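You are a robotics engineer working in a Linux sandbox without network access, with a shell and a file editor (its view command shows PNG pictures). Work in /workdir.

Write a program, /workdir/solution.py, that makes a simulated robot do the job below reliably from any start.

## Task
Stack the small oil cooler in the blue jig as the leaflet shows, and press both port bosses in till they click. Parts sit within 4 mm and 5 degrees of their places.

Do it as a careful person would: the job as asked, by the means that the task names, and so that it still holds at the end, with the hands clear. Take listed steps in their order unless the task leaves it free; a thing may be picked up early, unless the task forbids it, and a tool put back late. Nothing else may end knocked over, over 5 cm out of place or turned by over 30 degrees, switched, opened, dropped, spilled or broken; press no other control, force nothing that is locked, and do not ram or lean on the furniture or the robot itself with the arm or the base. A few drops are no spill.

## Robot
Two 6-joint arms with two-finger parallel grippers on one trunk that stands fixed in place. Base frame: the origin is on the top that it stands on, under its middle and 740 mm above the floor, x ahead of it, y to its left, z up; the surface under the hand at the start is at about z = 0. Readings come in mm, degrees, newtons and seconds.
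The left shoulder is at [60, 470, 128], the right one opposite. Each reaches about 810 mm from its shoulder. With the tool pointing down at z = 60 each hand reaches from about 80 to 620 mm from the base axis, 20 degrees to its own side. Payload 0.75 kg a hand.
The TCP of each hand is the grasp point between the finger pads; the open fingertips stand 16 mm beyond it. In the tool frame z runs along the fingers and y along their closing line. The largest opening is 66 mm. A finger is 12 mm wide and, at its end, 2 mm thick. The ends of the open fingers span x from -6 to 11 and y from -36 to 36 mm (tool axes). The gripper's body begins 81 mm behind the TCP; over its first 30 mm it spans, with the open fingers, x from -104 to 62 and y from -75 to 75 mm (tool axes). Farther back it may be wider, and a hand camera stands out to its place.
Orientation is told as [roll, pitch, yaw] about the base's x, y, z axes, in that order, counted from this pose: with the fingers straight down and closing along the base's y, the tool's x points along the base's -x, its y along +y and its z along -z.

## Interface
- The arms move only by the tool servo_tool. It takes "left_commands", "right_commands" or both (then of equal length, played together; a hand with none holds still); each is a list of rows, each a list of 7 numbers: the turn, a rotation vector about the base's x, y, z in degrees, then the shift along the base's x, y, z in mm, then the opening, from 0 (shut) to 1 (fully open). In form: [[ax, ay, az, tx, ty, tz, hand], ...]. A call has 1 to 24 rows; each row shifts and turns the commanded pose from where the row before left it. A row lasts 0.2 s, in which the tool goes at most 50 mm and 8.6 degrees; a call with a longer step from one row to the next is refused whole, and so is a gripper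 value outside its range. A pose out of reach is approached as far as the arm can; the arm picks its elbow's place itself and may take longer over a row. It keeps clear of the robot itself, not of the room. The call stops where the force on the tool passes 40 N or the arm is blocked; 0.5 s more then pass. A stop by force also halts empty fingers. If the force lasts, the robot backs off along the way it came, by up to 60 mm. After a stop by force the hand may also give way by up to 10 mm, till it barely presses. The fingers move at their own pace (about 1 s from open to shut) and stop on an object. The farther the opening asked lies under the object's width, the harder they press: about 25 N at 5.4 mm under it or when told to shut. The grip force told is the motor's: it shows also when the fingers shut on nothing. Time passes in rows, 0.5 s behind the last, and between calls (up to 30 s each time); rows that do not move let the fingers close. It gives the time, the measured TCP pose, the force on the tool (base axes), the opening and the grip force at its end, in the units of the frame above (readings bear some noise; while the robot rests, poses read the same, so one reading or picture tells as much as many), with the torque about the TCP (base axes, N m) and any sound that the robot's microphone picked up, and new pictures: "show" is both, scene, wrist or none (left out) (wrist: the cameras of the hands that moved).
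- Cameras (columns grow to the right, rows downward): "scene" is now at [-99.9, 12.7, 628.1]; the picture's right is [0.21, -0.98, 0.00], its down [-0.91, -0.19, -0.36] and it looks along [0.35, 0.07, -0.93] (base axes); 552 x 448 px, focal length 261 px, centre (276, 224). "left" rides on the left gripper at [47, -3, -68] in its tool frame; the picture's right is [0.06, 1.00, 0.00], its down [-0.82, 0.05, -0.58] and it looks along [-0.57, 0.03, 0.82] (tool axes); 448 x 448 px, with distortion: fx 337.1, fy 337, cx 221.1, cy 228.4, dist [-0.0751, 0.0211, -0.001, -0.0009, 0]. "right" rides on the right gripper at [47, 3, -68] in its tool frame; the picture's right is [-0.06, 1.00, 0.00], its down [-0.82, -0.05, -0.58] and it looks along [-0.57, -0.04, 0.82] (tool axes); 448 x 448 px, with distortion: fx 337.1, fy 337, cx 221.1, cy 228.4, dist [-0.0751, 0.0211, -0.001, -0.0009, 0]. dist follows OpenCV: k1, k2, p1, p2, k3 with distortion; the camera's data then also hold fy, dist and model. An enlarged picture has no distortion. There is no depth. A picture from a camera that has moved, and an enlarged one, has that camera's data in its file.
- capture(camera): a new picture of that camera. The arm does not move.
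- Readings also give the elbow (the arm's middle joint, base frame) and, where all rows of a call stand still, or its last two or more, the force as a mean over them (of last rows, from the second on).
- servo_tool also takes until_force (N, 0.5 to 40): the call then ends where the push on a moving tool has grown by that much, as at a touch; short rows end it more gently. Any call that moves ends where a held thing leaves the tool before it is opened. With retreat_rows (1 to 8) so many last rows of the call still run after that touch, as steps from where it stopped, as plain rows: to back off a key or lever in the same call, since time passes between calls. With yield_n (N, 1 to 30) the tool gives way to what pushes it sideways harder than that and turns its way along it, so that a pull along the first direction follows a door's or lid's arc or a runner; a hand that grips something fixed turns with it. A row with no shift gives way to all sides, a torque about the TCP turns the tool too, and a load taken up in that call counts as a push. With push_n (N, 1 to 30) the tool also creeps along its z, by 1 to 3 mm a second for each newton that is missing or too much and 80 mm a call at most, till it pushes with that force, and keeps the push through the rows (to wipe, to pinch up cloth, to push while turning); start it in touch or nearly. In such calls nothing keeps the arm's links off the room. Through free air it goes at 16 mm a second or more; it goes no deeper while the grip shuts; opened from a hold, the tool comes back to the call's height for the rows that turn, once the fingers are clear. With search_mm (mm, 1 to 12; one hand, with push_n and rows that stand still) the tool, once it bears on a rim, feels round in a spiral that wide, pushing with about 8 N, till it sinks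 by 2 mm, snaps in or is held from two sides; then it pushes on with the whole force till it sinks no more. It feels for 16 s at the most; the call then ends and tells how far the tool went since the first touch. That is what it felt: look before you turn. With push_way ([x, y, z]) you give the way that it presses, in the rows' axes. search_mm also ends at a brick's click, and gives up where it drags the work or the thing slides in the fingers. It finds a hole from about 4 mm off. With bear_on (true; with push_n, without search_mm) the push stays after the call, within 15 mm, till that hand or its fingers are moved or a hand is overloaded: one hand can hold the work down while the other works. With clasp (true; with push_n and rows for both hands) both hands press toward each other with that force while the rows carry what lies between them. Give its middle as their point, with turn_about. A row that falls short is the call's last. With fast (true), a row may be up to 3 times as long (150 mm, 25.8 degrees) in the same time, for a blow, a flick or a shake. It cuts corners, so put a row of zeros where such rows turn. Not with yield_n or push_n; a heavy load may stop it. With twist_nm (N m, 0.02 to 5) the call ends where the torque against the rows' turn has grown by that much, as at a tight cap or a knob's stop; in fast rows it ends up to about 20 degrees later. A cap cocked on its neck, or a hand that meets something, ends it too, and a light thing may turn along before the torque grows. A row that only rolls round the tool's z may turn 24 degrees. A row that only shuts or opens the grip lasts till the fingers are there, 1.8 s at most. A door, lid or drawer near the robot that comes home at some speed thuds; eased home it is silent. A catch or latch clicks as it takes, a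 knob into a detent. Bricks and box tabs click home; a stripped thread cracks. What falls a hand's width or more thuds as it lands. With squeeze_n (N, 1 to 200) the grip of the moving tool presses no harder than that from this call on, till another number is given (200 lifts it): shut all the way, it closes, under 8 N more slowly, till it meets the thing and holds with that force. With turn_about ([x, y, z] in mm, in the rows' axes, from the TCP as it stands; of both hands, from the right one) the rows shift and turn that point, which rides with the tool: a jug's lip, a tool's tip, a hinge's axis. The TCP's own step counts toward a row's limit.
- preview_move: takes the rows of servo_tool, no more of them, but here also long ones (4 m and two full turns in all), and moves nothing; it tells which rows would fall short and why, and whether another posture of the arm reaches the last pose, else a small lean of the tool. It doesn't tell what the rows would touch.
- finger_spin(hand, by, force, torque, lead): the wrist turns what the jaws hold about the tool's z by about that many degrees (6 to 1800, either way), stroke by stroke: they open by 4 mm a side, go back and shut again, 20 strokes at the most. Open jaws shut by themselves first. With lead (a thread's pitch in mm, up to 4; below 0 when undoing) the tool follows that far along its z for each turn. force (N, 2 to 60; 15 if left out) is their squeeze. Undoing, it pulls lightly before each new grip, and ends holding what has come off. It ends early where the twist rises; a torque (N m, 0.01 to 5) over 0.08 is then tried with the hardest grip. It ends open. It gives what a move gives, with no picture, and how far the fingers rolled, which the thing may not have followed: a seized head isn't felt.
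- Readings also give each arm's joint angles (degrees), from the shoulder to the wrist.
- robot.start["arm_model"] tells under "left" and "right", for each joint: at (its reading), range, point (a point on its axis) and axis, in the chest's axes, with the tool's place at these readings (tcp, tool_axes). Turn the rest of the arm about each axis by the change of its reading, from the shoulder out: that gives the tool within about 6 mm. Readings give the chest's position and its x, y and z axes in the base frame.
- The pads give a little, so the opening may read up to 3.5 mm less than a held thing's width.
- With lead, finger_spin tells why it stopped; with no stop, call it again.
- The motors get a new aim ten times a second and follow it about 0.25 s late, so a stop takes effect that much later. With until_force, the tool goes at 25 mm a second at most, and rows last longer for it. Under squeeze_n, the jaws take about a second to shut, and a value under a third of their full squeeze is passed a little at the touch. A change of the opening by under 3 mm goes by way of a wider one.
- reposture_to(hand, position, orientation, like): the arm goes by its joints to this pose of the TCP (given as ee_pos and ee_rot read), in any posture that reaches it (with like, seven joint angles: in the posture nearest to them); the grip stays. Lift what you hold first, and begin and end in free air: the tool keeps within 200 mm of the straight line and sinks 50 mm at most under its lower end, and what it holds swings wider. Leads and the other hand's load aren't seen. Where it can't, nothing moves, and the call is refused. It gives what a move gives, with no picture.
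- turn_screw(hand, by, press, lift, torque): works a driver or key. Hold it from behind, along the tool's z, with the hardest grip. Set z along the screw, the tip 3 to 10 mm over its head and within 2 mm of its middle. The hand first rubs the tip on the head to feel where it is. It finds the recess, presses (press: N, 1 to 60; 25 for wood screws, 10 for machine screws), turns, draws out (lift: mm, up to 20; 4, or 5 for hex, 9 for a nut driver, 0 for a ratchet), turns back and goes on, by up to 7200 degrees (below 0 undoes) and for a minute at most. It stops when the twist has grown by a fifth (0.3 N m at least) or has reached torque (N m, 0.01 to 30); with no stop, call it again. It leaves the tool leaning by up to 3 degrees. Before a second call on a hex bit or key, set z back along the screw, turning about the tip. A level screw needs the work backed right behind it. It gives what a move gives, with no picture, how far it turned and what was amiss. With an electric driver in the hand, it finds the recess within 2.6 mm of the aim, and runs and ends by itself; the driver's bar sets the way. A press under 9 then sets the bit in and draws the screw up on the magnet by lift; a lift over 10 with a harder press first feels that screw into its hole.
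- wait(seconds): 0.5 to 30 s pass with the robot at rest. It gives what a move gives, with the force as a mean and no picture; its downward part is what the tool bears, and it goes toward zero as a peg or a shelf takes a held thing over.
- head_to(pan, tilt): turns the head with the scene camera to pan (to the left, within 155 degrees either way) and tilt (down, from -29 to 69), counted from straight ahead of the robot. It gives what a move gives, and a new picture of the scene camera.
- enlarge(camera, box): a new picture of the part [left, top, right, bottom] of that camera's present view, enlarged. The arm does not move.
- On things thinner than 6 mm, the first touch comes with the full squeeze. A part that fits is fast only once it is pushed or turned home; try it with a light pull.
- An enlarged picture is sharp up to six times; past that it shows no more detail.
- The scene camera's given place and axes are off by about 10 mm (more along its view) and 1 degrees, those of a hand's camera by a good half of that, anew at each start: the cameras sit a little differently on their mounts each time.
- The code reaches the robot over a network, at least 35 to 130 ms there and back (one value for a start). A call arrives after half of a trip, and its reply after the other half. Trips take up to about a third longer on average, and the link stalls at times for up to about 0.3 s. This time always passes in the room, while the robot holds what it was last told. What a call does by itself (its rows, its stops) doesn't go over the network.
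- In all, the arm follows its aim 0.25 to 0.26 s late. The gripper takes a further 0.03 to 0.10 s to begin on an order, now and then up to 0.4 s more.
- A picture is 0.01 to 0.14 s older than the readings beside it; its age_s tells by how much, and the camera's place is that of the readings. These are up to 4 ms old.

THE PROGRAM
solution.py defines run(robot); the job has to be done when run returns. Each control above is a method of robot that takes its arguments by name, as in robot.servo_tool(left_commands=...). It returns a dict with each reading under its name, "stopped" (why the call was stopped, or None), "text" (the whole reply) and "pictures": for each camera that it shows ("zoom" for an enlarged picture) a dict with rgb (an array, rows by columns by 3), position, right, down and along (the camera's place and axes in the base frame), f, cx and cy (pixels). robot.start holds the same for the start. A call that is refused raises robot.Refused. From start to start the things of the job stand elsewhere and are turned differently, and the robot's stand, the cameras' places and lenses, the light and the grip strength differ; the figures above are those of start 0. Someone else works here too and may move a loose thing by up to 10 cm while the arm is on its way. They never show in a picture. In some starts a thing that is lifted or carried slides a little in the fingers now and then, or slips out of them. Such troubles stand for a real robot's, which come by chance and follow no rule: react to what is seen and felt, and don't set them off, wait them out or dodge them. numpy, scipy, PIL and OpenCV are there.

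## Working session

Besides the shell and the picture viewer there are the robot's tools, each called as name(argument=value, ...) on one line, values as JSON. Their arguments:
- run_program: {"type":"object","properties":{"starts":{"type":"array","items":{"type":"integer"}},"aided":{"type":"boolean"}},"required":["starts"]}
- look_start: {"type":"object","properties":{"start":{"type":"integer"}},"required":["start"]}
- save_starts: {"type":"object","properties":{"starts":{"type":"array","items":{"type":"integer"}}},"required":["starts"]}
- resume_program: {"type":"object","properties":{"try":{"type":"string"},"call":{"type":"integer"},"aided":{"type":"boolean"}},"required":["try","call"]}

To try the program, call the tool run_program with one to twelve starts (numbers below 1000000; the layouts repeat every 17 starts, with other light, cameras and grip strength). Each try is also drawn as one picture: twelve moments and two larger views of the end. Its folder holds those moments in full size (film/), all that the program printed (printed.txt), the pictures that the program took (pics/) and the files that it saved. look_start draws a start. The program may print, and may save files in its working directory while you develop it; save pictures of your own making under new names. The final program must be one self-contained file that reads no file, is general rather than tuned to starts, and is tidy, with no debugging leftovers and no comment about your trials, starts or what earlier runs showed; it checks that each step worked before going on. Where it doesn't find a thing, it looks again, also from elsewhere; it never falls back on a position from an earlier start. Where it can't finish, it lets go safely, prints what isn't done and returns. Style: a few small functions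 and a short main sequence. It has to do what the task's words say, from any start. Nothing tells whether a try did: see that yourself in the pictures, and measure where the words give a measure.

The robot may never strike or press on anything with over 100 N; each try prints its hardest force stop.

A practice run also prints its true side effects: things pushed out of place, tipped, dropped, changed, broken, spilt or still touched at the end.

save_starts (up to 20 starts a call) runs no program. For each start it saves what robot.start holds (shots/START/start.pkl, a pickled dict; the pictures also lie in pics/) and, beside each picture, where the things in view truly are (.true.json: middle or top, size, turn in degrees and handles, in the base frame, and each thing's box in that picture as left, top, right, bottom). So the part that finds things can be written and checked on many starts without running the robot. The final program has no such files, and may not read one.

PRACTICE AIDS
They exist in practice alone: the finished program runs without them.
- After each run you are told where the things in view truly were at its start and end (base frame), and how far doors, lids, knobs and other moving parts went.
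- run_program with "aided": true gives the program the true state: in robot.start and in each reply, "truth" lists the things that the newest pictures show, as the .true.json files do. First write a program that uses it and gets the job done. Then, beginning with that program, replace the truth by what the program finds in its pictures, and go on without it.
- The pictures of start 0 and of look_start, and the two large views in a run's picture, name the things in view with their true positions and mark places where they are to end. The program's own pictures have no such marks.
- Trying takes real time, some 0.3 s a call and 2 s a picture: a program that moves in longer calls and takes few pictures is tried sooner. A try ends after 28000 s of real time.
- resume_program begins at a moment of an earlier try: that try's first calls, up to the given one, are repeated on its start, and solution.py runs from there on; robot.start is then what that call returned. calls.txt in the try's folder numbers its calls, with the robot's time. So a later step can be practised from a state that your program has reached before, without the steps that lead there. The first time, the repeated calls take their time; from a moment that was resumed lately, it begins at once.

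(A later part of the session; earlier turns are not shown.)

```bash
cd /workdir; cat src/c_parts.py src/d_arm.py
```

```text
# ---------------------------------------------------------------- the parts (origin: middle of the underside, x along the row)

class Shape:
    """A part's length, width and height, its outline, the solids that hide things, and the turns to look for."""

    def __init__(self, size, edges, solids=None, turns=range(0, 180, 3)):
        self.size, self.edges, self.turns = np.array(size, float), np.vstack(edges), turns
        self.solids = solids or [block(HERE, size[0] - 0.4, size[1] - 0.4, 0.2, size[2] - 0.2)]
        self.twins = [self]
        self.corners = cloud((-0.5, -0.25, 0, 0.25, 0.5), (-0.5, 0, 0.5), (0, 0.5, 1)) * size

    def outline(self, eye):
        """The edges to look for from a point nearby, in the part's own axes."""
        return self.edges

    def sharpen(self, m, view):
        """Betters a fitted pose by what the outline does not tell."""
        return m


class Fin(Shape):
    """A sheet in sixteen folds; it begins and ends on the side of x that sense names."""

    def __init__(self, sense):
        high, low = np.array([(5 * sense, 18, 80), (-5 * sense, 18, 78.1)])
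        cap = [line(a, a * (1, -1, 1), step=2) for a in (high, low)] + [
            line(high * (1, s, 1), low * (1, s, 1), step=1) for s in (-1, 1)]
        super().__init__((10, 36, 80), cap, [block(HERE, 9.6, 35.4, 0.1, 77.9)])
        self.sense = sense

    def outline(self, eye):
        x = 5 * np.sign(eye[0])
        return np.vstack([self.edges] + [line((x, y, 3), (x, y, 77)) for y in (-17.85, 17.85)])

    def sharpen(self, m, view):
        """Swings the strip about its top till its crests lie on the light lines in the picture."""
        side = np.sign(apply(inv(m), view.camera[:3, 3])[0])
        crests = np.arange(5, 71, 5) + 2.5 * (side != self.sense)
        points = cloud([5 * side], range(-12, 13, 4), (crests + [[0], [-2.5], [2.5]]).ravel())
        angles = np.arange(-4, 4, 0.05)
        swung = [m @ pose(5 * side, 0, 78, ry=angle) @ pose(-5 * side, 0, -78) for angle in angles]
        pixels = view.project(np.array([apply(n, points) for n in swung])).astype("f4")
        light = cv2.remap(view.lab[..., 0] + view.lab[..., 2], pixels, None, cv2.INTER_LINEAR)
        crest, below, above = light.reshape(len(angles), 7, 3, -1).mean(1).transpose(1, 0, 2)
        score = np.tanh((crest - (below + above) / 2) / 20).mean(1)
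        return swung[score.argmax()] if score.max() > 0.4 else m


class Strip(Shape):
    """A tall, thin part with rounded long edges and bevelled ends."""

    def __init__(self, size, edges, radius, bevel):
        length, width, height = size
        super().__init__(size, edges, [block(HERE, length - 0.5, width - 2 * radius - 0.5, 2.5, height - 2.5),
                                       block(HERE, length - 2 * radius - 0.5, width - 0.5, 2.5, height - 2.5)])
        self.radius, self.bevel = radius, bevel

    def outline(self, eye):
        height, middles = self.size[2], np.r_[self.size[:2] / 2 - self.radius, 0]
        rim = np.vstack([rectangle(0, 0, 0, *self.size[:2], ANY, 2, self.radius), circle(0, 0, 0, self.radius, ANY, 16)[1::2]])
        rim[-8:, :3] += np.sign(rim[-8:, 6:9]) * middles
        facing = np.sum(rim[:, 6:9] * (eye - rim[:, :3]), 1)
        bottom, top, shoulder = rim.copy(), rim.copy(), np.array([0, 0, 2.3 * self.bevel])
        bottom[:, :3] += np.where(facing[:, None] < 0.43 * eye[2], shoulder, -self.bevel * rim[:, 6:9])
        top[:, :3] += (0, 0, height) - np.where(facing[:, None] > 0.43 * (height - eye[2]), shoulder, self.bevel * rim[:, 6:9])
        sides = [line(middle + self.radius * out + (0, 0, 3), middle + self.radius * out + (0, 0, height - 3), out)
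                 for middle in cloud((-1, 1), (-1, 1), [0]) * middles
                 for out in unit(np.cross(eye - middle, [(0, 0, 1), (0, 0, -1)])) if (out * middle >= 0).all()]
        return np.vstack([self.edges, bottom[facing > 0], top, *sides])


class Boss(Shape):
    """A thick ring on a short spigot."""

    def __init__(self):
        super().__init__((26.4, 26.4, 24), [circle(0, 0, 24, 12.8, GREY), circle(0, 0, 24, 6.2, DARK, 16)],
                         [block(pose(rz=turn), 23.5, 9.7, SPIGOT + 0.5, 23.4) for turn in range(0, 180, 45)], [0])

    def outline(self, eye):
        shoulder = circle(0, 0, SPIGOT + 0.4, 13.2)
        sides = [line(13.2 * out + (0, 0, SPIGOT), 13.2 * out + (0, 0, 24), out, step=3)
                 for out in unit(np.cross(eye, [(0, 0, 1), (0, 0, -1)]))]
        return np.vstack([circle(0, 0, 24, 12.8, n=32), circle(0, 0, 24, 6.2), shoulder[shoulder[:, 6:9] @ eye > 13], *sides])


HERE = np.eye(4)
TUBE_SLOTS, PLATE_SLOTS = (-47.5, -28.5, -9.5, 9.5, 28.5, 47.5), (-64.5, 64.5)
FIN_GAPS, PORTS = (-57, -38, -19, 0, 19, 38, 57), (-48, 48)
RACK_TUBES, RACK_PLATES, RACK_FINS = (-75, -45, -15, 15, 45, 75), (-105, 105), (-90, -60, -30, 0, 30, 60, 90)
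JIG_FLOOR, RACK_FLOOR, SLOT_DEPTH, HEADER_FLOOR, SPIGOT = 10.0, 6.0, 22.0, 8.0, 6.0
STOPS = [(s * 86.8, 0, 12.5, 40) for s in (-1, 1)] + [(s * 62.5, t * 33.6, 25, 12.5) for s in (-1, 1) for t in (-1, 1)]


def slots(z, tube, width):
    return ([rectangle(x, 0, z, tube, width, DARK, 4) for x in TUBE_SLOTS]
            + [rectangle(x, 0, z, tube - 4, width, DARK, 4) for x in PLATE_SLOTS])


def crate(length, width, height, cue=ANY):
    return [rectangle(0, 0, height, length, width, cue, 4), rectangle(0, 0, 0, length, width, cue, 6),
            uprights(length, width, 0, height, cue, 6)]


JIG = Shape((240, 120, 24),
            [rectangle(0, 0, 9.5, 239.3, 119.3, GREY, 6), rectangle(0, 0, 1, 239.3, 119.3, DARK, 8),
             rectangle(0, -49, 10.1, 70.5, 12.3, YELLOW)]
            + [rectangle(x, y, z, a, b, DARK, 6) for x, y, a, b in STOPS for z in (10.1, 22.6)],
            [block(HERE, 238.6, 118.6, 1.3, 9)] + [block(pose(x, y), a - 0.3, b - 0.3, 10.2, 22.5) for x, y, a, b in STOPS],
            range(0, 360, 3))
TANK = Shape((160, 54, 30), [rectangle(0, 0, 30, 160, 54, GREY, 4), rectangle(0, 0, 0, 160, 54, ANY, 6),
                             *slots(30, 11.7, 39.5)])
HEADER = Shape((160, 54, 14), [rectangle(0, 0, 14, 160, 54, GREY, 4), rectangle(0, 0, 0, 160, 54, ANY, 6),
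                               rectangle(0, 0, 8, 154, 48, LIGHT, 6), *slots(8, 9.4, 37.4)],
               [block(HERE, 159.6, 53.6, 0.2, 7.8)] + [block(pose(0, s * 25.7), 159, 2, 0, 13.7) for s in (-1, 1)]
               + [block(pose(s * 78.7), 2, 53, 0, 13.7) for s in (-1, 1)])
COVER = Shape((153, 47, 32), [rectangle(0, 0, 31.7, 153, 47, GREY, 4), *crate(153, 47, 31.7)[1:],
                              *[circle(x, 0, 32, 9.6, ANY) for x in PORTS]])
BOSS = Boss()
TUBE = Strip((8, 36, 116), [rectangle(0, y, 116, 4, 6, DARK, 2.5, 0.8) for y in (-11, -3.65, 3.65, 11)], 3, 1)
PLATE = Strip((4, 36, 116), [rectangle(0, 0, 115.3, 4, 36, ANY, 3, 1)], 0.5, 1)
FIN, TURNED_FIN = Fin(1), Fin(-1)
FIN.twins = TURNED_FIN.twins = [FIN, TURNED_FIN]
TUBE_RACK = Shape((250, 70, 26.5), crate(250, 70, 26.5, DARK))
FIN_RACK = Shape((219.5, 69.5, 27), crate(219.5, 69.5, 27, DARK))
STACK = Shape((160, 54, 160), crate(160, 54, 160))
LEAN = pose(rx=-30)
LEAFLET = Shape((426, 160, 261), [moved(pose(y=-80) @ LEAN @ pose(z=151, rx=90), rectangle(0, 0, 0, 426, 302, LIGHT, 6))],
                [block(pose(y=-80) @ LEAN @ pose(y=20.5), 425, 40, 1, 301)], range(-130, -50, 2))


def joined(base, items):
    """A shape with further (shape, pose) standing in it."""
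    size = np.r_[base.size[:2], max([base.size[2]] + [m[2, 3] + shape.size[2] for shape, m in items])]
    return Shape(size, [base.edges] + [moved(m, shape.edges) for shape, m in items],
                 base.solids + [s @ inv(m) for shape, m in items for s in shape.solids], base.turns)


def stock(shape, places, z=RACK_FLOOR):
    return [(shape, pose(x, 0, z)) for x in places]


# ---------------------------------------------------------------- an arm with soft, sticky joints

JOINTS = [0, 1, 3, 4, 5, 6]
FULL_GAP = 66.0
DOWN = np.diag([-1.0, 1, -1, 1])
BAND = np.array([0.13, 1.05, 0.35, 0.14, 0.22, 0.17])       # degrees that friction holds each joint back
SCATTER = np.array([0.04, 0.1, 0.1, 0.07, 0.1, 0.1])        # degrees by which a small step of each joint may miss


class Trouble(Exception):
    """A step that did not work out."""


def between(a, b, share):
    """The pose part of the way from a to b, on a straight line."""
    step = share * offset(a, b)
    m = pose(0, 0, 0, *step[3:]) @ a
    m[:3, 3] = a[:3, 3] + step[:3]
    return m


def offset(a, b):
    """The shift and the turn, in the base's axes, that take pose a to pose b."""
    return np.r_[b[:3, 3] - a[:3, 3], twist(b @ inv(a))[3:]]


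class Arm:
    """Moves the true tool, which lies off the read one by a shift and by a bias of the wrist's joints."""

    def __init__(self, robot, side):
        self.robot, self.side = robot, side
        model = robot.start["arm_model"][side]
        chest = frame(robot.start["chest position"], *robot.start["chest axes"])
        self.zero, self.limits = np.array(model["at"])[JOINTS], np.array(model["range"])[JOINTS].T
        self.points = apply(chest, model["point"])[JOINTS]
        self.axes = unit(np.array(model["axis"])[JOINTS] @ chest[:3, :3].T)
        self.home = chest @ frame(model["tcp"], *model["tool_axes"])
        self.shift, self.bias, self.opening, self.sounds = np.zeros(3), np.zeros(6), FULL_GAP, ""
        self.friction = np.c_[np.zeros(6), BAND]
        self.doubt = np.array([np.diag([0.3, 0.12 * band]) ** 2 for band in BAND])
        self.note(robot.start)
        self.aim = self.forward(self.joints)[0]

    def forward(self, joints):
        """The read pose of the tool, and its shift and turn per degree of each joint."""
        m, axes, points = np.eye(4), [], []
        for axis, point, angle in zip(self.axes, self.points, joints - self.zero):
            axes.append(m[:3, :3] @ axis)
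            points.append(apply(m, point))
            turn = pose(0, 0, 0, *(angle * axis))
            turn[:3, 3] = point - turn[:3, :3] @ point
            m = m @ turn
        m = m @ self.home
        return m, np.vstack([np.cross(axes, m[:3, 3] - points).T * DEG, np.transpose(axes)])

    def inverse(self, target, joints):
        for _ in range(20):
            m, jacobian = self.forward(joints)
            step = np.linalg.solve(jacobian, offset(m, target))
            joints = joints + step * min(1, 25 / max(abs(step).max(), 1e-9))
            if abs(step).max() < 0.02:
                return joints
        raise Trouble(f"the {self.side} arm does not reach")

    def tool_at(self, joints):
        return pose(*self.shift) @ self.forward(joints + self.bias)[0]

    def joints_for(self, target, near=None):
        """The read joint angles that put the true tool at a pose, with the elbow up."""
        if near is None:
            wrist = apply(target, (0, 0, -200)) - self.points[0]
            heading, sense = np.arctan2(wrist[1], wrist[0]) / DEG, np.sign(self.axes[0, 2])
            near = np.array([sense * heading, 0, 80, 0, 90, sense * (heading - yaw_of(target @ DOWN))])
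            return (self.joints_for(target, near) + 180) % 360 - 180
        return self.inverse(pose(*-self.shift) @ target, near + self.bias) - self.bias

    @property
    def tool(self):
        return self.tool_at(self.joints)

    def correct(self, seen, truth):
        """Learns that something fixed to the hand, or seen by it, is at truth and not at seen."""
        wanted = truth @ inv(seen) @ self.tool
        for _ in range(3):
            m, jacobian = self.forward(self.joints + self.bias)
            self.bias = self.bias + np.r_[0, 0, 0, np.linalg.solve(jacobian[3:, 3:], offset(m, wanted)[3:])]
        self.shift = self.shift + offset(self.tool, wanted)[:3]

    def note(self, reply):
        read = pose(*reply[self.side + "_ee_pos"])
        read[:3, :3] = Rotation.from_euler("xyz", reply[self.side + "_ee_rot"], degrees=True).as_matrix()
        self.reply, self.gap = reply, reply[self.side + "_finger_gap"]
        self.joints = self.inverse(read @ DOWN, np.array(reply[self.side + "_joint angles"])[JOINTS])

    def row(self, step):
        return [*map(float, np.roll(step, 3)), float(self.opening / FULL_GAP)]

    def play(self, aims, **options):
        """Sends the motors through these aims; tells whether they ran to the end."""
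        rows = []
        for aim in aims:
            step = offset(self.aim, aim)
            parts = int(max(np.linalg.norm(step[:3]) / 49, np.linalg.norm(step[3:]) / 8.5)) + 1
            rows += [self.row(step / parts)] * parts
            self.aim = aim
        for i in range(0, len(rows), 24):
            self.note(self.robot.servo_tool(**{self.side + "_commands": rows[i:i + 24]}, **options))
            self.sounds += str(self.reply.get("heard", ""))
            if self.reply["stopped"] or "out of reach" in self.reply["text"]:
                self.aim = self.forward(self.joints)[0]
                self.doubt[:, 0, 0] += 0.5
                return False
        return True

    def drive(self, track, free=True):
        """Runs through joint angles, each joint led by its friction, and takes most of the lead off at the end."""
        sag, band = self.friction.T
        before, aims, way, travel = self.joints, [], np.zeros(6), 0
        for joints in track:
            step = joints - before
            turned = np.where(abs(step) > 0.004, np.sign(step), way)
            if not aims and turned[:3].any():
                aims.append(before + sag + band * turned)
            way, before, travel = turned, joints, travel + abs(step).max()
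            aims.append(joints + sag + band * way)
        aims += [aims[-1], before + sag + 0.4 * band * way]
        if not self.play([self.forward(aim)[0] for aim in aims]):
            raise Trouble(f"the {self.side} arm did not get there: {self.reply['stopped'] or 'out of reach'}")
        if free:
            self.learn(before - self.joints, way, travel)

    def learn(self, lag, way, travel):
        """Updates each moved joint's sag and friction from how far it fell short."""
        self.doubt[:, 0, 0] += (SCATTER * min(0.8 + 0.1 * travel, 4)) ** 2
        for j in np.flatnonzero(way):
            row = np.array([1, way[j]])
            gain = self.doubt[j] @ row / (row @ self.doubt[j] @ row + SCATTER[j] ** 2)
            self.friction[j] += gain * np.clip(lag[j], -1, 1)
            self.doubt[j] += np.diag([0, (0.01 * BAND[j]) ** 2]) - np.outer(gain, row @ self.doubt[j])

    def straight(self, target, speed, joints=None):
        """The joint angles, a row apart, along a straight line to a true pose; speed is in mm/s."""
        track = [self.joints if joints is None else joints]
        start = self.tool_at(track[0])
        step = offset(start, target)
        rows = int(5 * max(np.linalg.norm(step[:3]), 5 * np.linalg.norm(step[3:])) / speed) + 1
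        for share in np.linspace(0, 1, rows + 1)[1:]:
            track.append(self.joints_for(between(start, target, share), track[-1]))
        return track[1:]

    def follow(self, track, free=True):
        """Drives along a track, easing into its end."""
        last = track[-1] - (track[-2] if len(track) > 1 else self.joints)
        if abs(last).max() > 0.7:
            track = track[:-1] + [track[-1] - share * last for share in (0.35, 0.1, 0)]
        self.drive(track, free)

    def move(self, target, speed=120, free=True):
        self.follow(self.straight(target, speed), free)

    def settle(self, target, point=(0, 0, 0), allowed=(0.6, 0.6, 1.5, 0.7, 0.7, 0.7), tries=6):
        """Nudges the fewest joints till a point of the tool is within the allowed shift and turn of its place."""
        for _ in range(tries):
            tool, jacobian = self.tool, self.forward(self.joints + self.bias)[1]
            error = offset(tool @ pose(*point), target @ pose(*point)) / allowed
            if abs(error).max() < 1:
                break
            jacobian[:3] += np.cross(jacobian[3:].T * DEG, tool[:3, :3] @ point).T
            jacobian /= np.array(allowed)[:, None]
            steps = [used * (np.linalg.pinv(jacobian * used) @ error) for used in itertools.product((0, 1), repeat=6)]
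            self.drive([self.joints + min(steps, key=lambda step: np.sum((error - jacobian @ step) ** 2)
                                          + np.sum((jacobian * SCATTER * (step != 0)) ** 2))])

    def grip(self, opening):
        self.opening = opening
        self.play([self.aim])
```

```bash
cd /workdir; cat src/e_find.py src/f_hand.py src/g_bench.py src/h_plan.py
```

```text
# ---------------------------------------------------------------- finding things

def level(m, z=0.0):
    return pose(m[0, 3], m[1, 3], z, rz=yaw_of(m))


def locate(shape, guess, views, span, turn, solids=(), spread=(3, 1, 1), cell=1.5, count=2, lifts=(0,)):
    """The best fit (share, pose) of a shape within span (mm) and turn (degrees) of a guess."""
    z = shape.edges[:, 2].mean()
    reach = np.hypot(*abs(shape.edges[:, :2]).max(0))
    step = min(8, 1.5 * cell / reach / DEG)
    turns = step * np.arange(-round(turn / step), round(turn / step) + 1) if len(shape.turns) > 1 else [0]
    fits = []
    for lift in lifts:
        start = pose(z=lift) @ guess
        plan = Plan(views, start[:2, 3], span + reach + np.ptp(shape.edges[:, 2]) + 5, start[2, 3] + z, cell, solids)
        fits += plan.search(shape.edges, start, span, turns, shape.solids, count, 6)
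    best = 0.0, guess
    for _, start in sorted(fits, key=lambda fit: -fit[0])[:count + 1]:
        m, share, _ = refine(shape.edges, start, views, solids, shape.solids, (9, 9, *spread, 4), blur=1.6 * cell)
        best = max(best, (share, m), key=lambda fit: fit[0])
    return best


def scan(shape, views, solids):
    """The likeliest places (share, pose) of a shape anywhere on the table."""
    low = shape.edges[shape.edges[:, 2] < 40]
    reach, found, starts = np.hypot(*shape.size[:2]) / 2, [], []
    for middle in itertools.product((300, 560) if shape is LEAFLET else (40, 300), (-390, -130, 130, 390)):
        plan = Plan(views, middle, 160 + reach, low[:, 2].mean(), 3 if reach > 50 else 1.5, solids)
        found += plan.search(low, pose(*middle), 135, shape.turns, shape.solids, 3, 25)
    for _, m in sorted(found, key=lambda fit: -fit[0]):
        if all(np.linalg.norm(m[:3, 3] - other[:3, 3]) > 22 for other in starts):
            starts.append(m)
    return [locate(shape, m, views, 22, 4, solids, (8, 1.5, 1.5), count=1) for m in starts[:7]]


def overlap(shape, m, other, n):
    """Whether the middle strip of one footprint runs into another footprint."""
    strip = np.outer(np.linspace(-0.4, 0.4, 9), (shape.size[0], 0, 0))
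    return (abs(apply(inv(level(n)) @ level(m), strip)[:, :2]) < other.size[:2] / 2).all(1).any()


# ---------------------------------------------------------------- a hand with its camera

TIP, PAD = np.array([3.0, 0, 16]), np.array([3.0, 0, 11])
BODY = np.vstack([cloud((-20, -7, 7, 20), np.linspace(-76, 76, 9), (-68, -100)),                # rail
                  cloud((30, 40, 51, 62), (-9, 9), (-72, -84, -95)),                            # camera
                  cloud(np.linspace(-108, -50, 6), (-23, 23), (-85, -110, -135)),               # housing opposite it
                  cloud((-35, 35), (-35, 35), (-120, -145, -170, -200, -230))])                 # wrist


def finger_edges(gap):
    """The fingers' outline as their camera sees it, in the tool's axes."""
    edges = []
    for s in (-1, 1):
        near, outer, far = np.array([(8, s * gap / 2, 16), (8, s * (gap / 2 + 1.5), 16), (-1.9, s * gap / 2, 16)])
        edges += [line(outer, outer + (5.15, s * 11.7, -26), (0, s, 1), DARK, 1.5),
                  line(far, far + (-9.45, s * 2.65, -26), (-1, 0, 0), DARK, 1.5), line(near, far, (0, 0, 1), DARK, 1)]
    return np.vstack(edges)


def finger_solids(gap):
    return [np.array([[0, 0, 1, -16.5], [0, 0, -1, -70], [1, 0, 0.3, -13.3], [-1, 0, 0.4, -8.9],
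                      [0, -s, 0, gap / 2 - 0.3], [0, s, 0.5, -gap / 2 - 10]]) for s in (-1, 1)]


def body_solids(gap):
    return ([block(HERE, 46, 156, -102, -66), block(pose(50), 26, 22, -97, -70), block(pose(-64), 92, 50, -137, -83),
             block(HERE, 72, 72, -260, -100)] + [block(pose(y=s * (gap / 2 + 13)), 62, 24, -66, -33) for s in (-1, 1)])


def finger_points(gap):
    g = gap / 2
    return np.vstack([cloud((-2, 8), (-g - 2, g + 2), [16]), cloud((-12, 0, 14), (-g - 14, -g - 2, g + 2, g + 14), [-10]),
                      cloud((-30, -15, 0, 15, 30), (-g - 23, -g - 3, g + 3, g + 23), (-35, -55))])


class Hand(Arm):
    """An arm with its camera's pose in the tool (eye) and the thing that it holds, at the pose hold in the tool."""

    def __init__(self, robot, side):
        super().__init__(robot, side)
        self.lens = robot.start["pictures"][side]
        self.eye = inv(self.tool) @ View(self.lens).camera
        self.thing, self.hold, self.place, self.fixes, self.parked = None, None, None, {}, False

    @property
    def load(self):
        """The pose of the held thing."""
        return self.tool @ self.hold

    def view(self, points=None):
        """A picture of the hand's camera, enlarged to some points if these are given."""
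        camera = self.tool @ self.eye
        if points is None:
            return View(self.robot.capture(camera=self.side)["pictures"][self.side], camera)
        box = View(self.lens, camera).box(points)
        return View(self.robot.enlarge(camera=self.side, box=box)["pictures"]["zoom"], camera)

    def solids(self, whole=False):
        """The fingers, or the whole gripper, as things that hide others."""
        gap, back = self.gap + (2 if self.thing else 0), inv(self.tool)
        return [s @ back for s in finger_solids(gap) + (body_solids(gap) if whole else [])]

    def find_fingers(self):
        """Measures where the camera sits on the gripper, from the open fingers in its picture."""
        view, edges = self.view(), finger_edges(self.gap)
        view.camera = self.eye
        fits = [refine(edges, pose(*start), [view], spread=(8, 8, 8, 0.3, 0.3, 0.3), prior=HERE, blur=3)
                for start in cloud((-6, 0, 6), (-6, 0, 6), (-6, 6))]
        m, share, _ = max(fits, key=lambda found: found[1])
        if share > 0.75:
            self.eye = inv(m) @ self.eye
        return share > 0.75

    def work_at(self, place):
        """Takes up the corrections that were last found at this place; tells whether there are any."""
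        self.place = place
        self.shift, self.bias = self.fixes.get(place, (self.shift, self.bias))
        return place in self.fixes

    def correct(self, seen, truth):
        super().correct(seen, truth)
        self.fixes[self.place] = self.shift, self.bias

    def outside(self):
        """Points on the gripper and on what it holds, in the tool's axes."""
        if not self.thing:
            return np.vstack([BODY, finger_points(self.opening)])
        return np.vstack([BODY, finger_points(self.gap), apply(self.hold, self.thing.shape.corners)])


# ---------------------------------------------------------------- the bench as the head camera sees it

BASES = np.array([(60, -470), (60, 470)])
ROBOT = ([block(HERE, 60, 60, 0, 900), block(HERE, 105, 105, 0, 30)]
         + [block(pose(*base), a, a, 0, z) for base in BASES for a, z in ((190, 12), (130, 160))])


class Thing:
    """A part with its last known pose; one that stands in a rack or in the jig keeps its pose within that."""

    def __init__(self, name, shape, local=None, rack=None):
        self.name, self.shape, self.local, self.rack = name, shape, local, rack

    @property
    def pose(self):
        return self.rack.pose @ self.local if self.rack else self.local

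    def lay(self, m, rack=None):
        self.local, self.rack = inv(rack.pose) @ m if rack else m, rack

    def solids(self):
        return [s @ inv(self.pose) for s in self.shape.solids]

    def outline(self, view):
        return moved(self.pose, self.shape.outline(apply(inv(self.pose), view.camera[:3, 3])))


class Bench:
    def __init__(self, robot):
        self.robot, self.levelling = robot, HERE
        self.jig, self.leaflet = Thing("jig", JIG), Thing("leaflet", LEAFLET)
        self.tank, self.header, self.cover = Thing("lower tank", TANK), Thing("header plate", HEADER), Thing("upper tank", COVER)
        self.bosses = [Thing(f"boss {i}", BOSS) for i in (1, 2)]
        self.racks = [Thing("tube rack", TUBE_RACK), Thing("fin rack", FIN_RACK)]
        self.tubes, self.plates, self.fins = (
            [Thing(f"{name} {i + 1}", shape, pose(x, 0, RACK_FLOOR), rack) for i, x in enumerate(places)]
            for name, shape, places, rack in (("tube", TUBE, RACK_TUBES, self.racks[0]),
                                              ("side plate", PLATE, RACK_PLATES, self.racks[0]),
                                              ("fin strip", FIN, RACK_FINS, self.racks[1])))
        self.loose = [self.tank, self.header, self.cover, *self.bosses]
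        self.things = [self.jig, self.leaflet, *self.loose, *self.racks, *self.tubes, *self.plates, *self.fins]
        self.whole = None

    def known(self, but=()):
        """The things that stand at a known place, without some and what stands in those."""
        return [t for t in self.things if (t.rack or t).local is not None and t not in but and t.rack not in but]

    def solids(self, *but):
        return [s for t in self.known(but) for s in t.solids()]

    def group(self, thing):
        """A thing and what stands in it."""
        return [thing] + [t for t in self.things if t.rack is thing]

    def outline(self, thing):
        """The shape of a thing together with what stands in it."""
        items = [(t.shape, t.local) for t in self.group(thing)[1:]]
        return joined(thing.shape, items) if items else thing.shape

    def fit_group(self, thing, view, solids, about, spread):
        """Fits a thing with all in it, as moving with the pose about; gives what fit gives."""
        group = self.group(thing)
        edges = moved(inv(about), np.vstack([t.outline(view) for t in group]))
        return fit(edges, about, view, solids + self.solids(thing), [s @ about for t in group for s in t.solids()], spread)

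    def levelled(self, picture):
        view = View(picture)
        view.camera = self.levelling @ view.camera
        return view

    def zoom(self, points):
        return self.levelled(self.robot.enlarge(camera="scene", box=self.whole.box(points))["pictures"]["zoom"])

    def zoom_on(self, shape, m, margin=15):
        return self.zoom(apply(m, shape.corners + margin * np.sign(shape.corners - (0, 0, 1))))

    def overview(self):
        self.whole = self.levelled(self.robot.head_to(pan=0, tilt=69)["pictures"]["scene"])
        return [self.zoom(cloud((-110, 440), ys, [20])) for ys in ((-20, 490), (-490, 20))] + [self.whole]

    def find(self, things, views):
        """Looks for the things all over the table; the best fits take their places first."""
        shapes = {thing: self.outline(thing) for thing in things}
        fits = {shape: scan(shape, views, self.solids(*things)) for shape in set(shapes.values())}
        for thing in things:
            thing.local = None
        for share, m, thing in sorted([(*fit, t) for t in things for fit in fits[shapes[t]]], key=lambda fit: -fit[0]):
            if thing.local is None and share > (0.45 if thing in self.racks else 0.7) and not any(
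                    overlap(thing.shape, m, t.shape, t.pose) or overlap(t.shape, t.pose, thing.shape, m)
                    for t in self.known([self.leaflet])):
                thing.lay(on_table(m, thing.shape, views[0].camera[:3, 3]))
        return [thing for thing in things if thing.local is None]

    def survey(self):
        """Finds the jig, levels the camera by it, and finds all else; gives what is missing."""
        views = self.overview()
        share, m = max(scan(JIG, views, []), key=lambda fit: fit[0])
        if share < 0.6:
            return [self.jig]
        close = self.zoom(apply(m, JIG.corners * 1.1))
        m = refine(JIG.edges, m, [close], own=JIG.solids, spread=(20, 20, 20, 1, 1, 5), prior=level(m, m[2, 3]))[0]
        change = level(m) @ inv(m)
        self.levelling = change @ self.levelling
        for view in views:
            view.camera = change @ view.camera
        self.jig.lay(level(m))
        return [thing for group in ([self.leaflet], self.loose, self.racks) for thing in self.find(group, views)]


def on_table(m, shape, eye):
    """Slides a fitted pose along the line of sight down onto the table."""
    z = shape.edges[:, 2].mean()
    point = apply(m, (0, 0, z))
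    return pose(*(eye + (point - eye) * (z - eye[2]) / (point[2] - eye[2]))[:2], rz=yaw_of(m))


# ---------------------------------------------------------------- choosing grasps and routes

# Where the pads may take each part, (along its length, height); the first is the best.
GRIPS = {TANK: [(0, 17), (-22, 17), (22, 17)], HEADER: [(0, 9), (-22, 9), (22, 9)], COVER: [(0, 18), (-18, 18), (18, 18)],
         BOSS: [(0, 17)], TUBE: [(0, 76), (0, 91), (0, 106)], PLATE: [(0, 76), (0, 91), (0, 106)], FIN: [(0, 73)],
         TURNED_FIN: [(0, 73)]}
PITCHES = (0, 10, 20, 30, 40, -10, -20)
CARRY = 145.0

# A part, the hand and the grasp for it, the hand's lean as it grips, the part's turn in its seat,
# and a height from which it can come down there.
Way = namedtuple("Way", "thing hand grasp lean turn height")


def clearance(points, obstacles):
    planes = np.array(obstacles)
    return (planes[..., :3] @ points.T + planes[..., 3:]).max(1).min()


def leeway(hand, joints):
    """Degrees to the nearest joint limit; a stretched elbow and a straight wrist count as limits."""
    return min((joints - hand.limits[0]).min(), (hand.limits[1] - joints).min(), joints[2] - 32, joints[4] - 15)


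def posture(hand, tool):
    """The joint angles for a pose, or None where it is not well in reach."""
    try:
        joints = hand.joints_for(tool)
    except Trouble:
        return None
    return joints if leeway(hand, joints) > 6 else None


def sweep(stops, step):
    """Postures at even steps from the first of some through the others."""
    return [q for a, b in zip(stops, stops[1:])
            for q in np.linspace(a, b, int(abs((b - a) / (1, 1, 1.3, 1.8, 1.8, 1.8)).max() / step) + 2)[1:]]


def robot_allows(hand, postures):
    """Asks the robot whether it would go through these postures without meeting itself."""
    aims = [hand.aim] + [hand.forward(q)[0] for q in postures]
    rows = [hand.row(offset(a, b)) for a, b in zip(aims, aims[1:])]
    return "would fall short" not in hand.robot.preview_move(**{hand.side + "_commands": rows})["text"]


def routes(bench, hand, start, goal):
    """Ways from one posture to another, those first that keep hand and load clear of everything."""
    side = np.sign(hand.points[0, 1])
    over = [posture(hand, raised(hand.tool_at(q), 70)) for q in (start, goal)]
    vias = [[]] + [[q] for q in over if q is not None] + [[q for q in over if q is not None]]
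    for x, y, z in ((220, 260, 310), (120, 230, 290), (280, 380, 330)):
        via = posture(hand, pose(x, side * y, z) @ DOWN)
        vias.append([np.r_[via[:3], (start + goal)[3] / 2, via[4], (start + goal)[5] / 2]])
    points, obstacles = hand.outside(), ROBOT + bench.solids()

    def cost(stops):
        track = sweep(stops, 2.5)
        room = np.array([clearance(apply(hand.tool_at(q), points), obstacles) for q in track])
        return 0.15 * len(track) + 2 * (10 - room.min()).clip(0) + 0.1 * (30 - room).clip(0).sum()

    return sorted([[start, *via, goal] for via in vias], key=cost)


def travel(bench, hand, tool):
    """Takes the hand through free air to a pose."""
    hand.parked = False
    for stops in routes(bench, hand, hand.joints, hand.joints_for(tool)):
        track = sweep(stops, 4.0)
        if robot_allows(hand, track[::-1][::len(track) // 20 + 1][::-1]):
            return hand.follow([hand.joints + 0.4 * (track[0] - hand.joints)] + track)
    raise Trouble(f"the {hand.side} arm has no way there")


def opening_for(shape):
    return min(FULL_GAP, shape.size[1] + 18)


def stations(hand, shape, place, grasp, height, obstacles, leans=(0,)):
    """The best ways to have a part in a grasp at a place: (cost, turn, lean, posture above, posture there)."""
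    found, fingers = [], finger_points(opening_for(shape))
    for turn, lean in itertools.product(range(0, 360, 20 if shape is BOSS else 180), leans):
        tool = place @ pose(rz=turn) @ grasp @ leaning(lean)
        body = min(clearance(apply(tool, BODY), obstacles), clearance(apply(tool, BODY), ROBOT) + 7,
                   apply(tool, BODY)[:, 2].min() - 8)
        tips = clearance(apply(tool, fingers), ROBOT + obstacles)
        low = posture(hand, tool) if body > 7 and tips > 2 else None
        high = posture(hand, raised(tool, height - place[2, 3])) if low is not None else None
        if high is not None:
            tight = max(0, 20 - min(leeway(hand, low), leeway(hand, high))) + max(0, low[2] - 145)
            cost = max(0, 25 - body) + 2 * max(0, 12 - tips) + tight + abs(low[5]) / 30 + 3 * abs(lean)
            found.append((cost, turn, lean, high, low))
    return sorted(found, key=lambda station: station[0])[:4]


def leaning(angle):
    """A sideways lean of the tool about its pads; a part that is gripped so straightens up between them."""
    return pose(*PAD, rx=angle) @ pose(*-PAD)


def choose(bench, hands, things, seat):
    """Picks one of some like parts, and the hand and the grasp by which it gets to a seat; None if there is no way."""
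    shape, near = things[0].shape, [t for t in bench.group(bench.jig) if t not in things]
    height = max([t.pose[2, 3] + t.shape.size[2] for t in near] + [seat[2, 3]]) + 18
    ways = []
    for hand, pitch, (rank, (x, z)) in itertools.product(hands, PITCHES, enumerate(GRIPS[shape])):
        grasp = pose(x, 0, z, ry=-pitch) @ DOWN @ pose(*-PAD)
        hand.work_at(bench.jig)
        ends = stations(hand, shape, seat, grasp, height, bench.solids(*things))
        for thing in things if ends else []:
            hand.work_at(thing.rack or thing)
            starts = stations(hand, shape, thing.pose, grasp, CARRY, bench.solids(thing), (0, -5, 5))
            cost = abs(pitch - 4) * 0.6 + 4 * rank + 5 * hand.parked
            ways += [(cost + a[0] + b[0], thing, hand, grasp, a, b) for a in starts for b in ends]
    ways.sort(key=lambda way: way[0])
    for margin, (_, thing, hand, grasp, (_, turn, lean, *start), (_, end_turn, _, *end)) in itertools.product((14, 7), ways[:50]):
        tool = hand.tool_at(start[1])
        around = [posture(hand, pose(margin * x, margin * y, -5) @ tool) for x, y in ((1, 0), (0, 1), (-1, 0), (0, -1))]
        if all(q is not None for q in around) and robot_allows(
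                hand, sweep([hand.joints, start[0]], 30) + around + sweep([start[1], start[0], *end], 30)):
            thing.local = thing.local @ pose(rz=turn)
            return Way(thing, hand, grasp, lean, end_turn, height)
    return None
```

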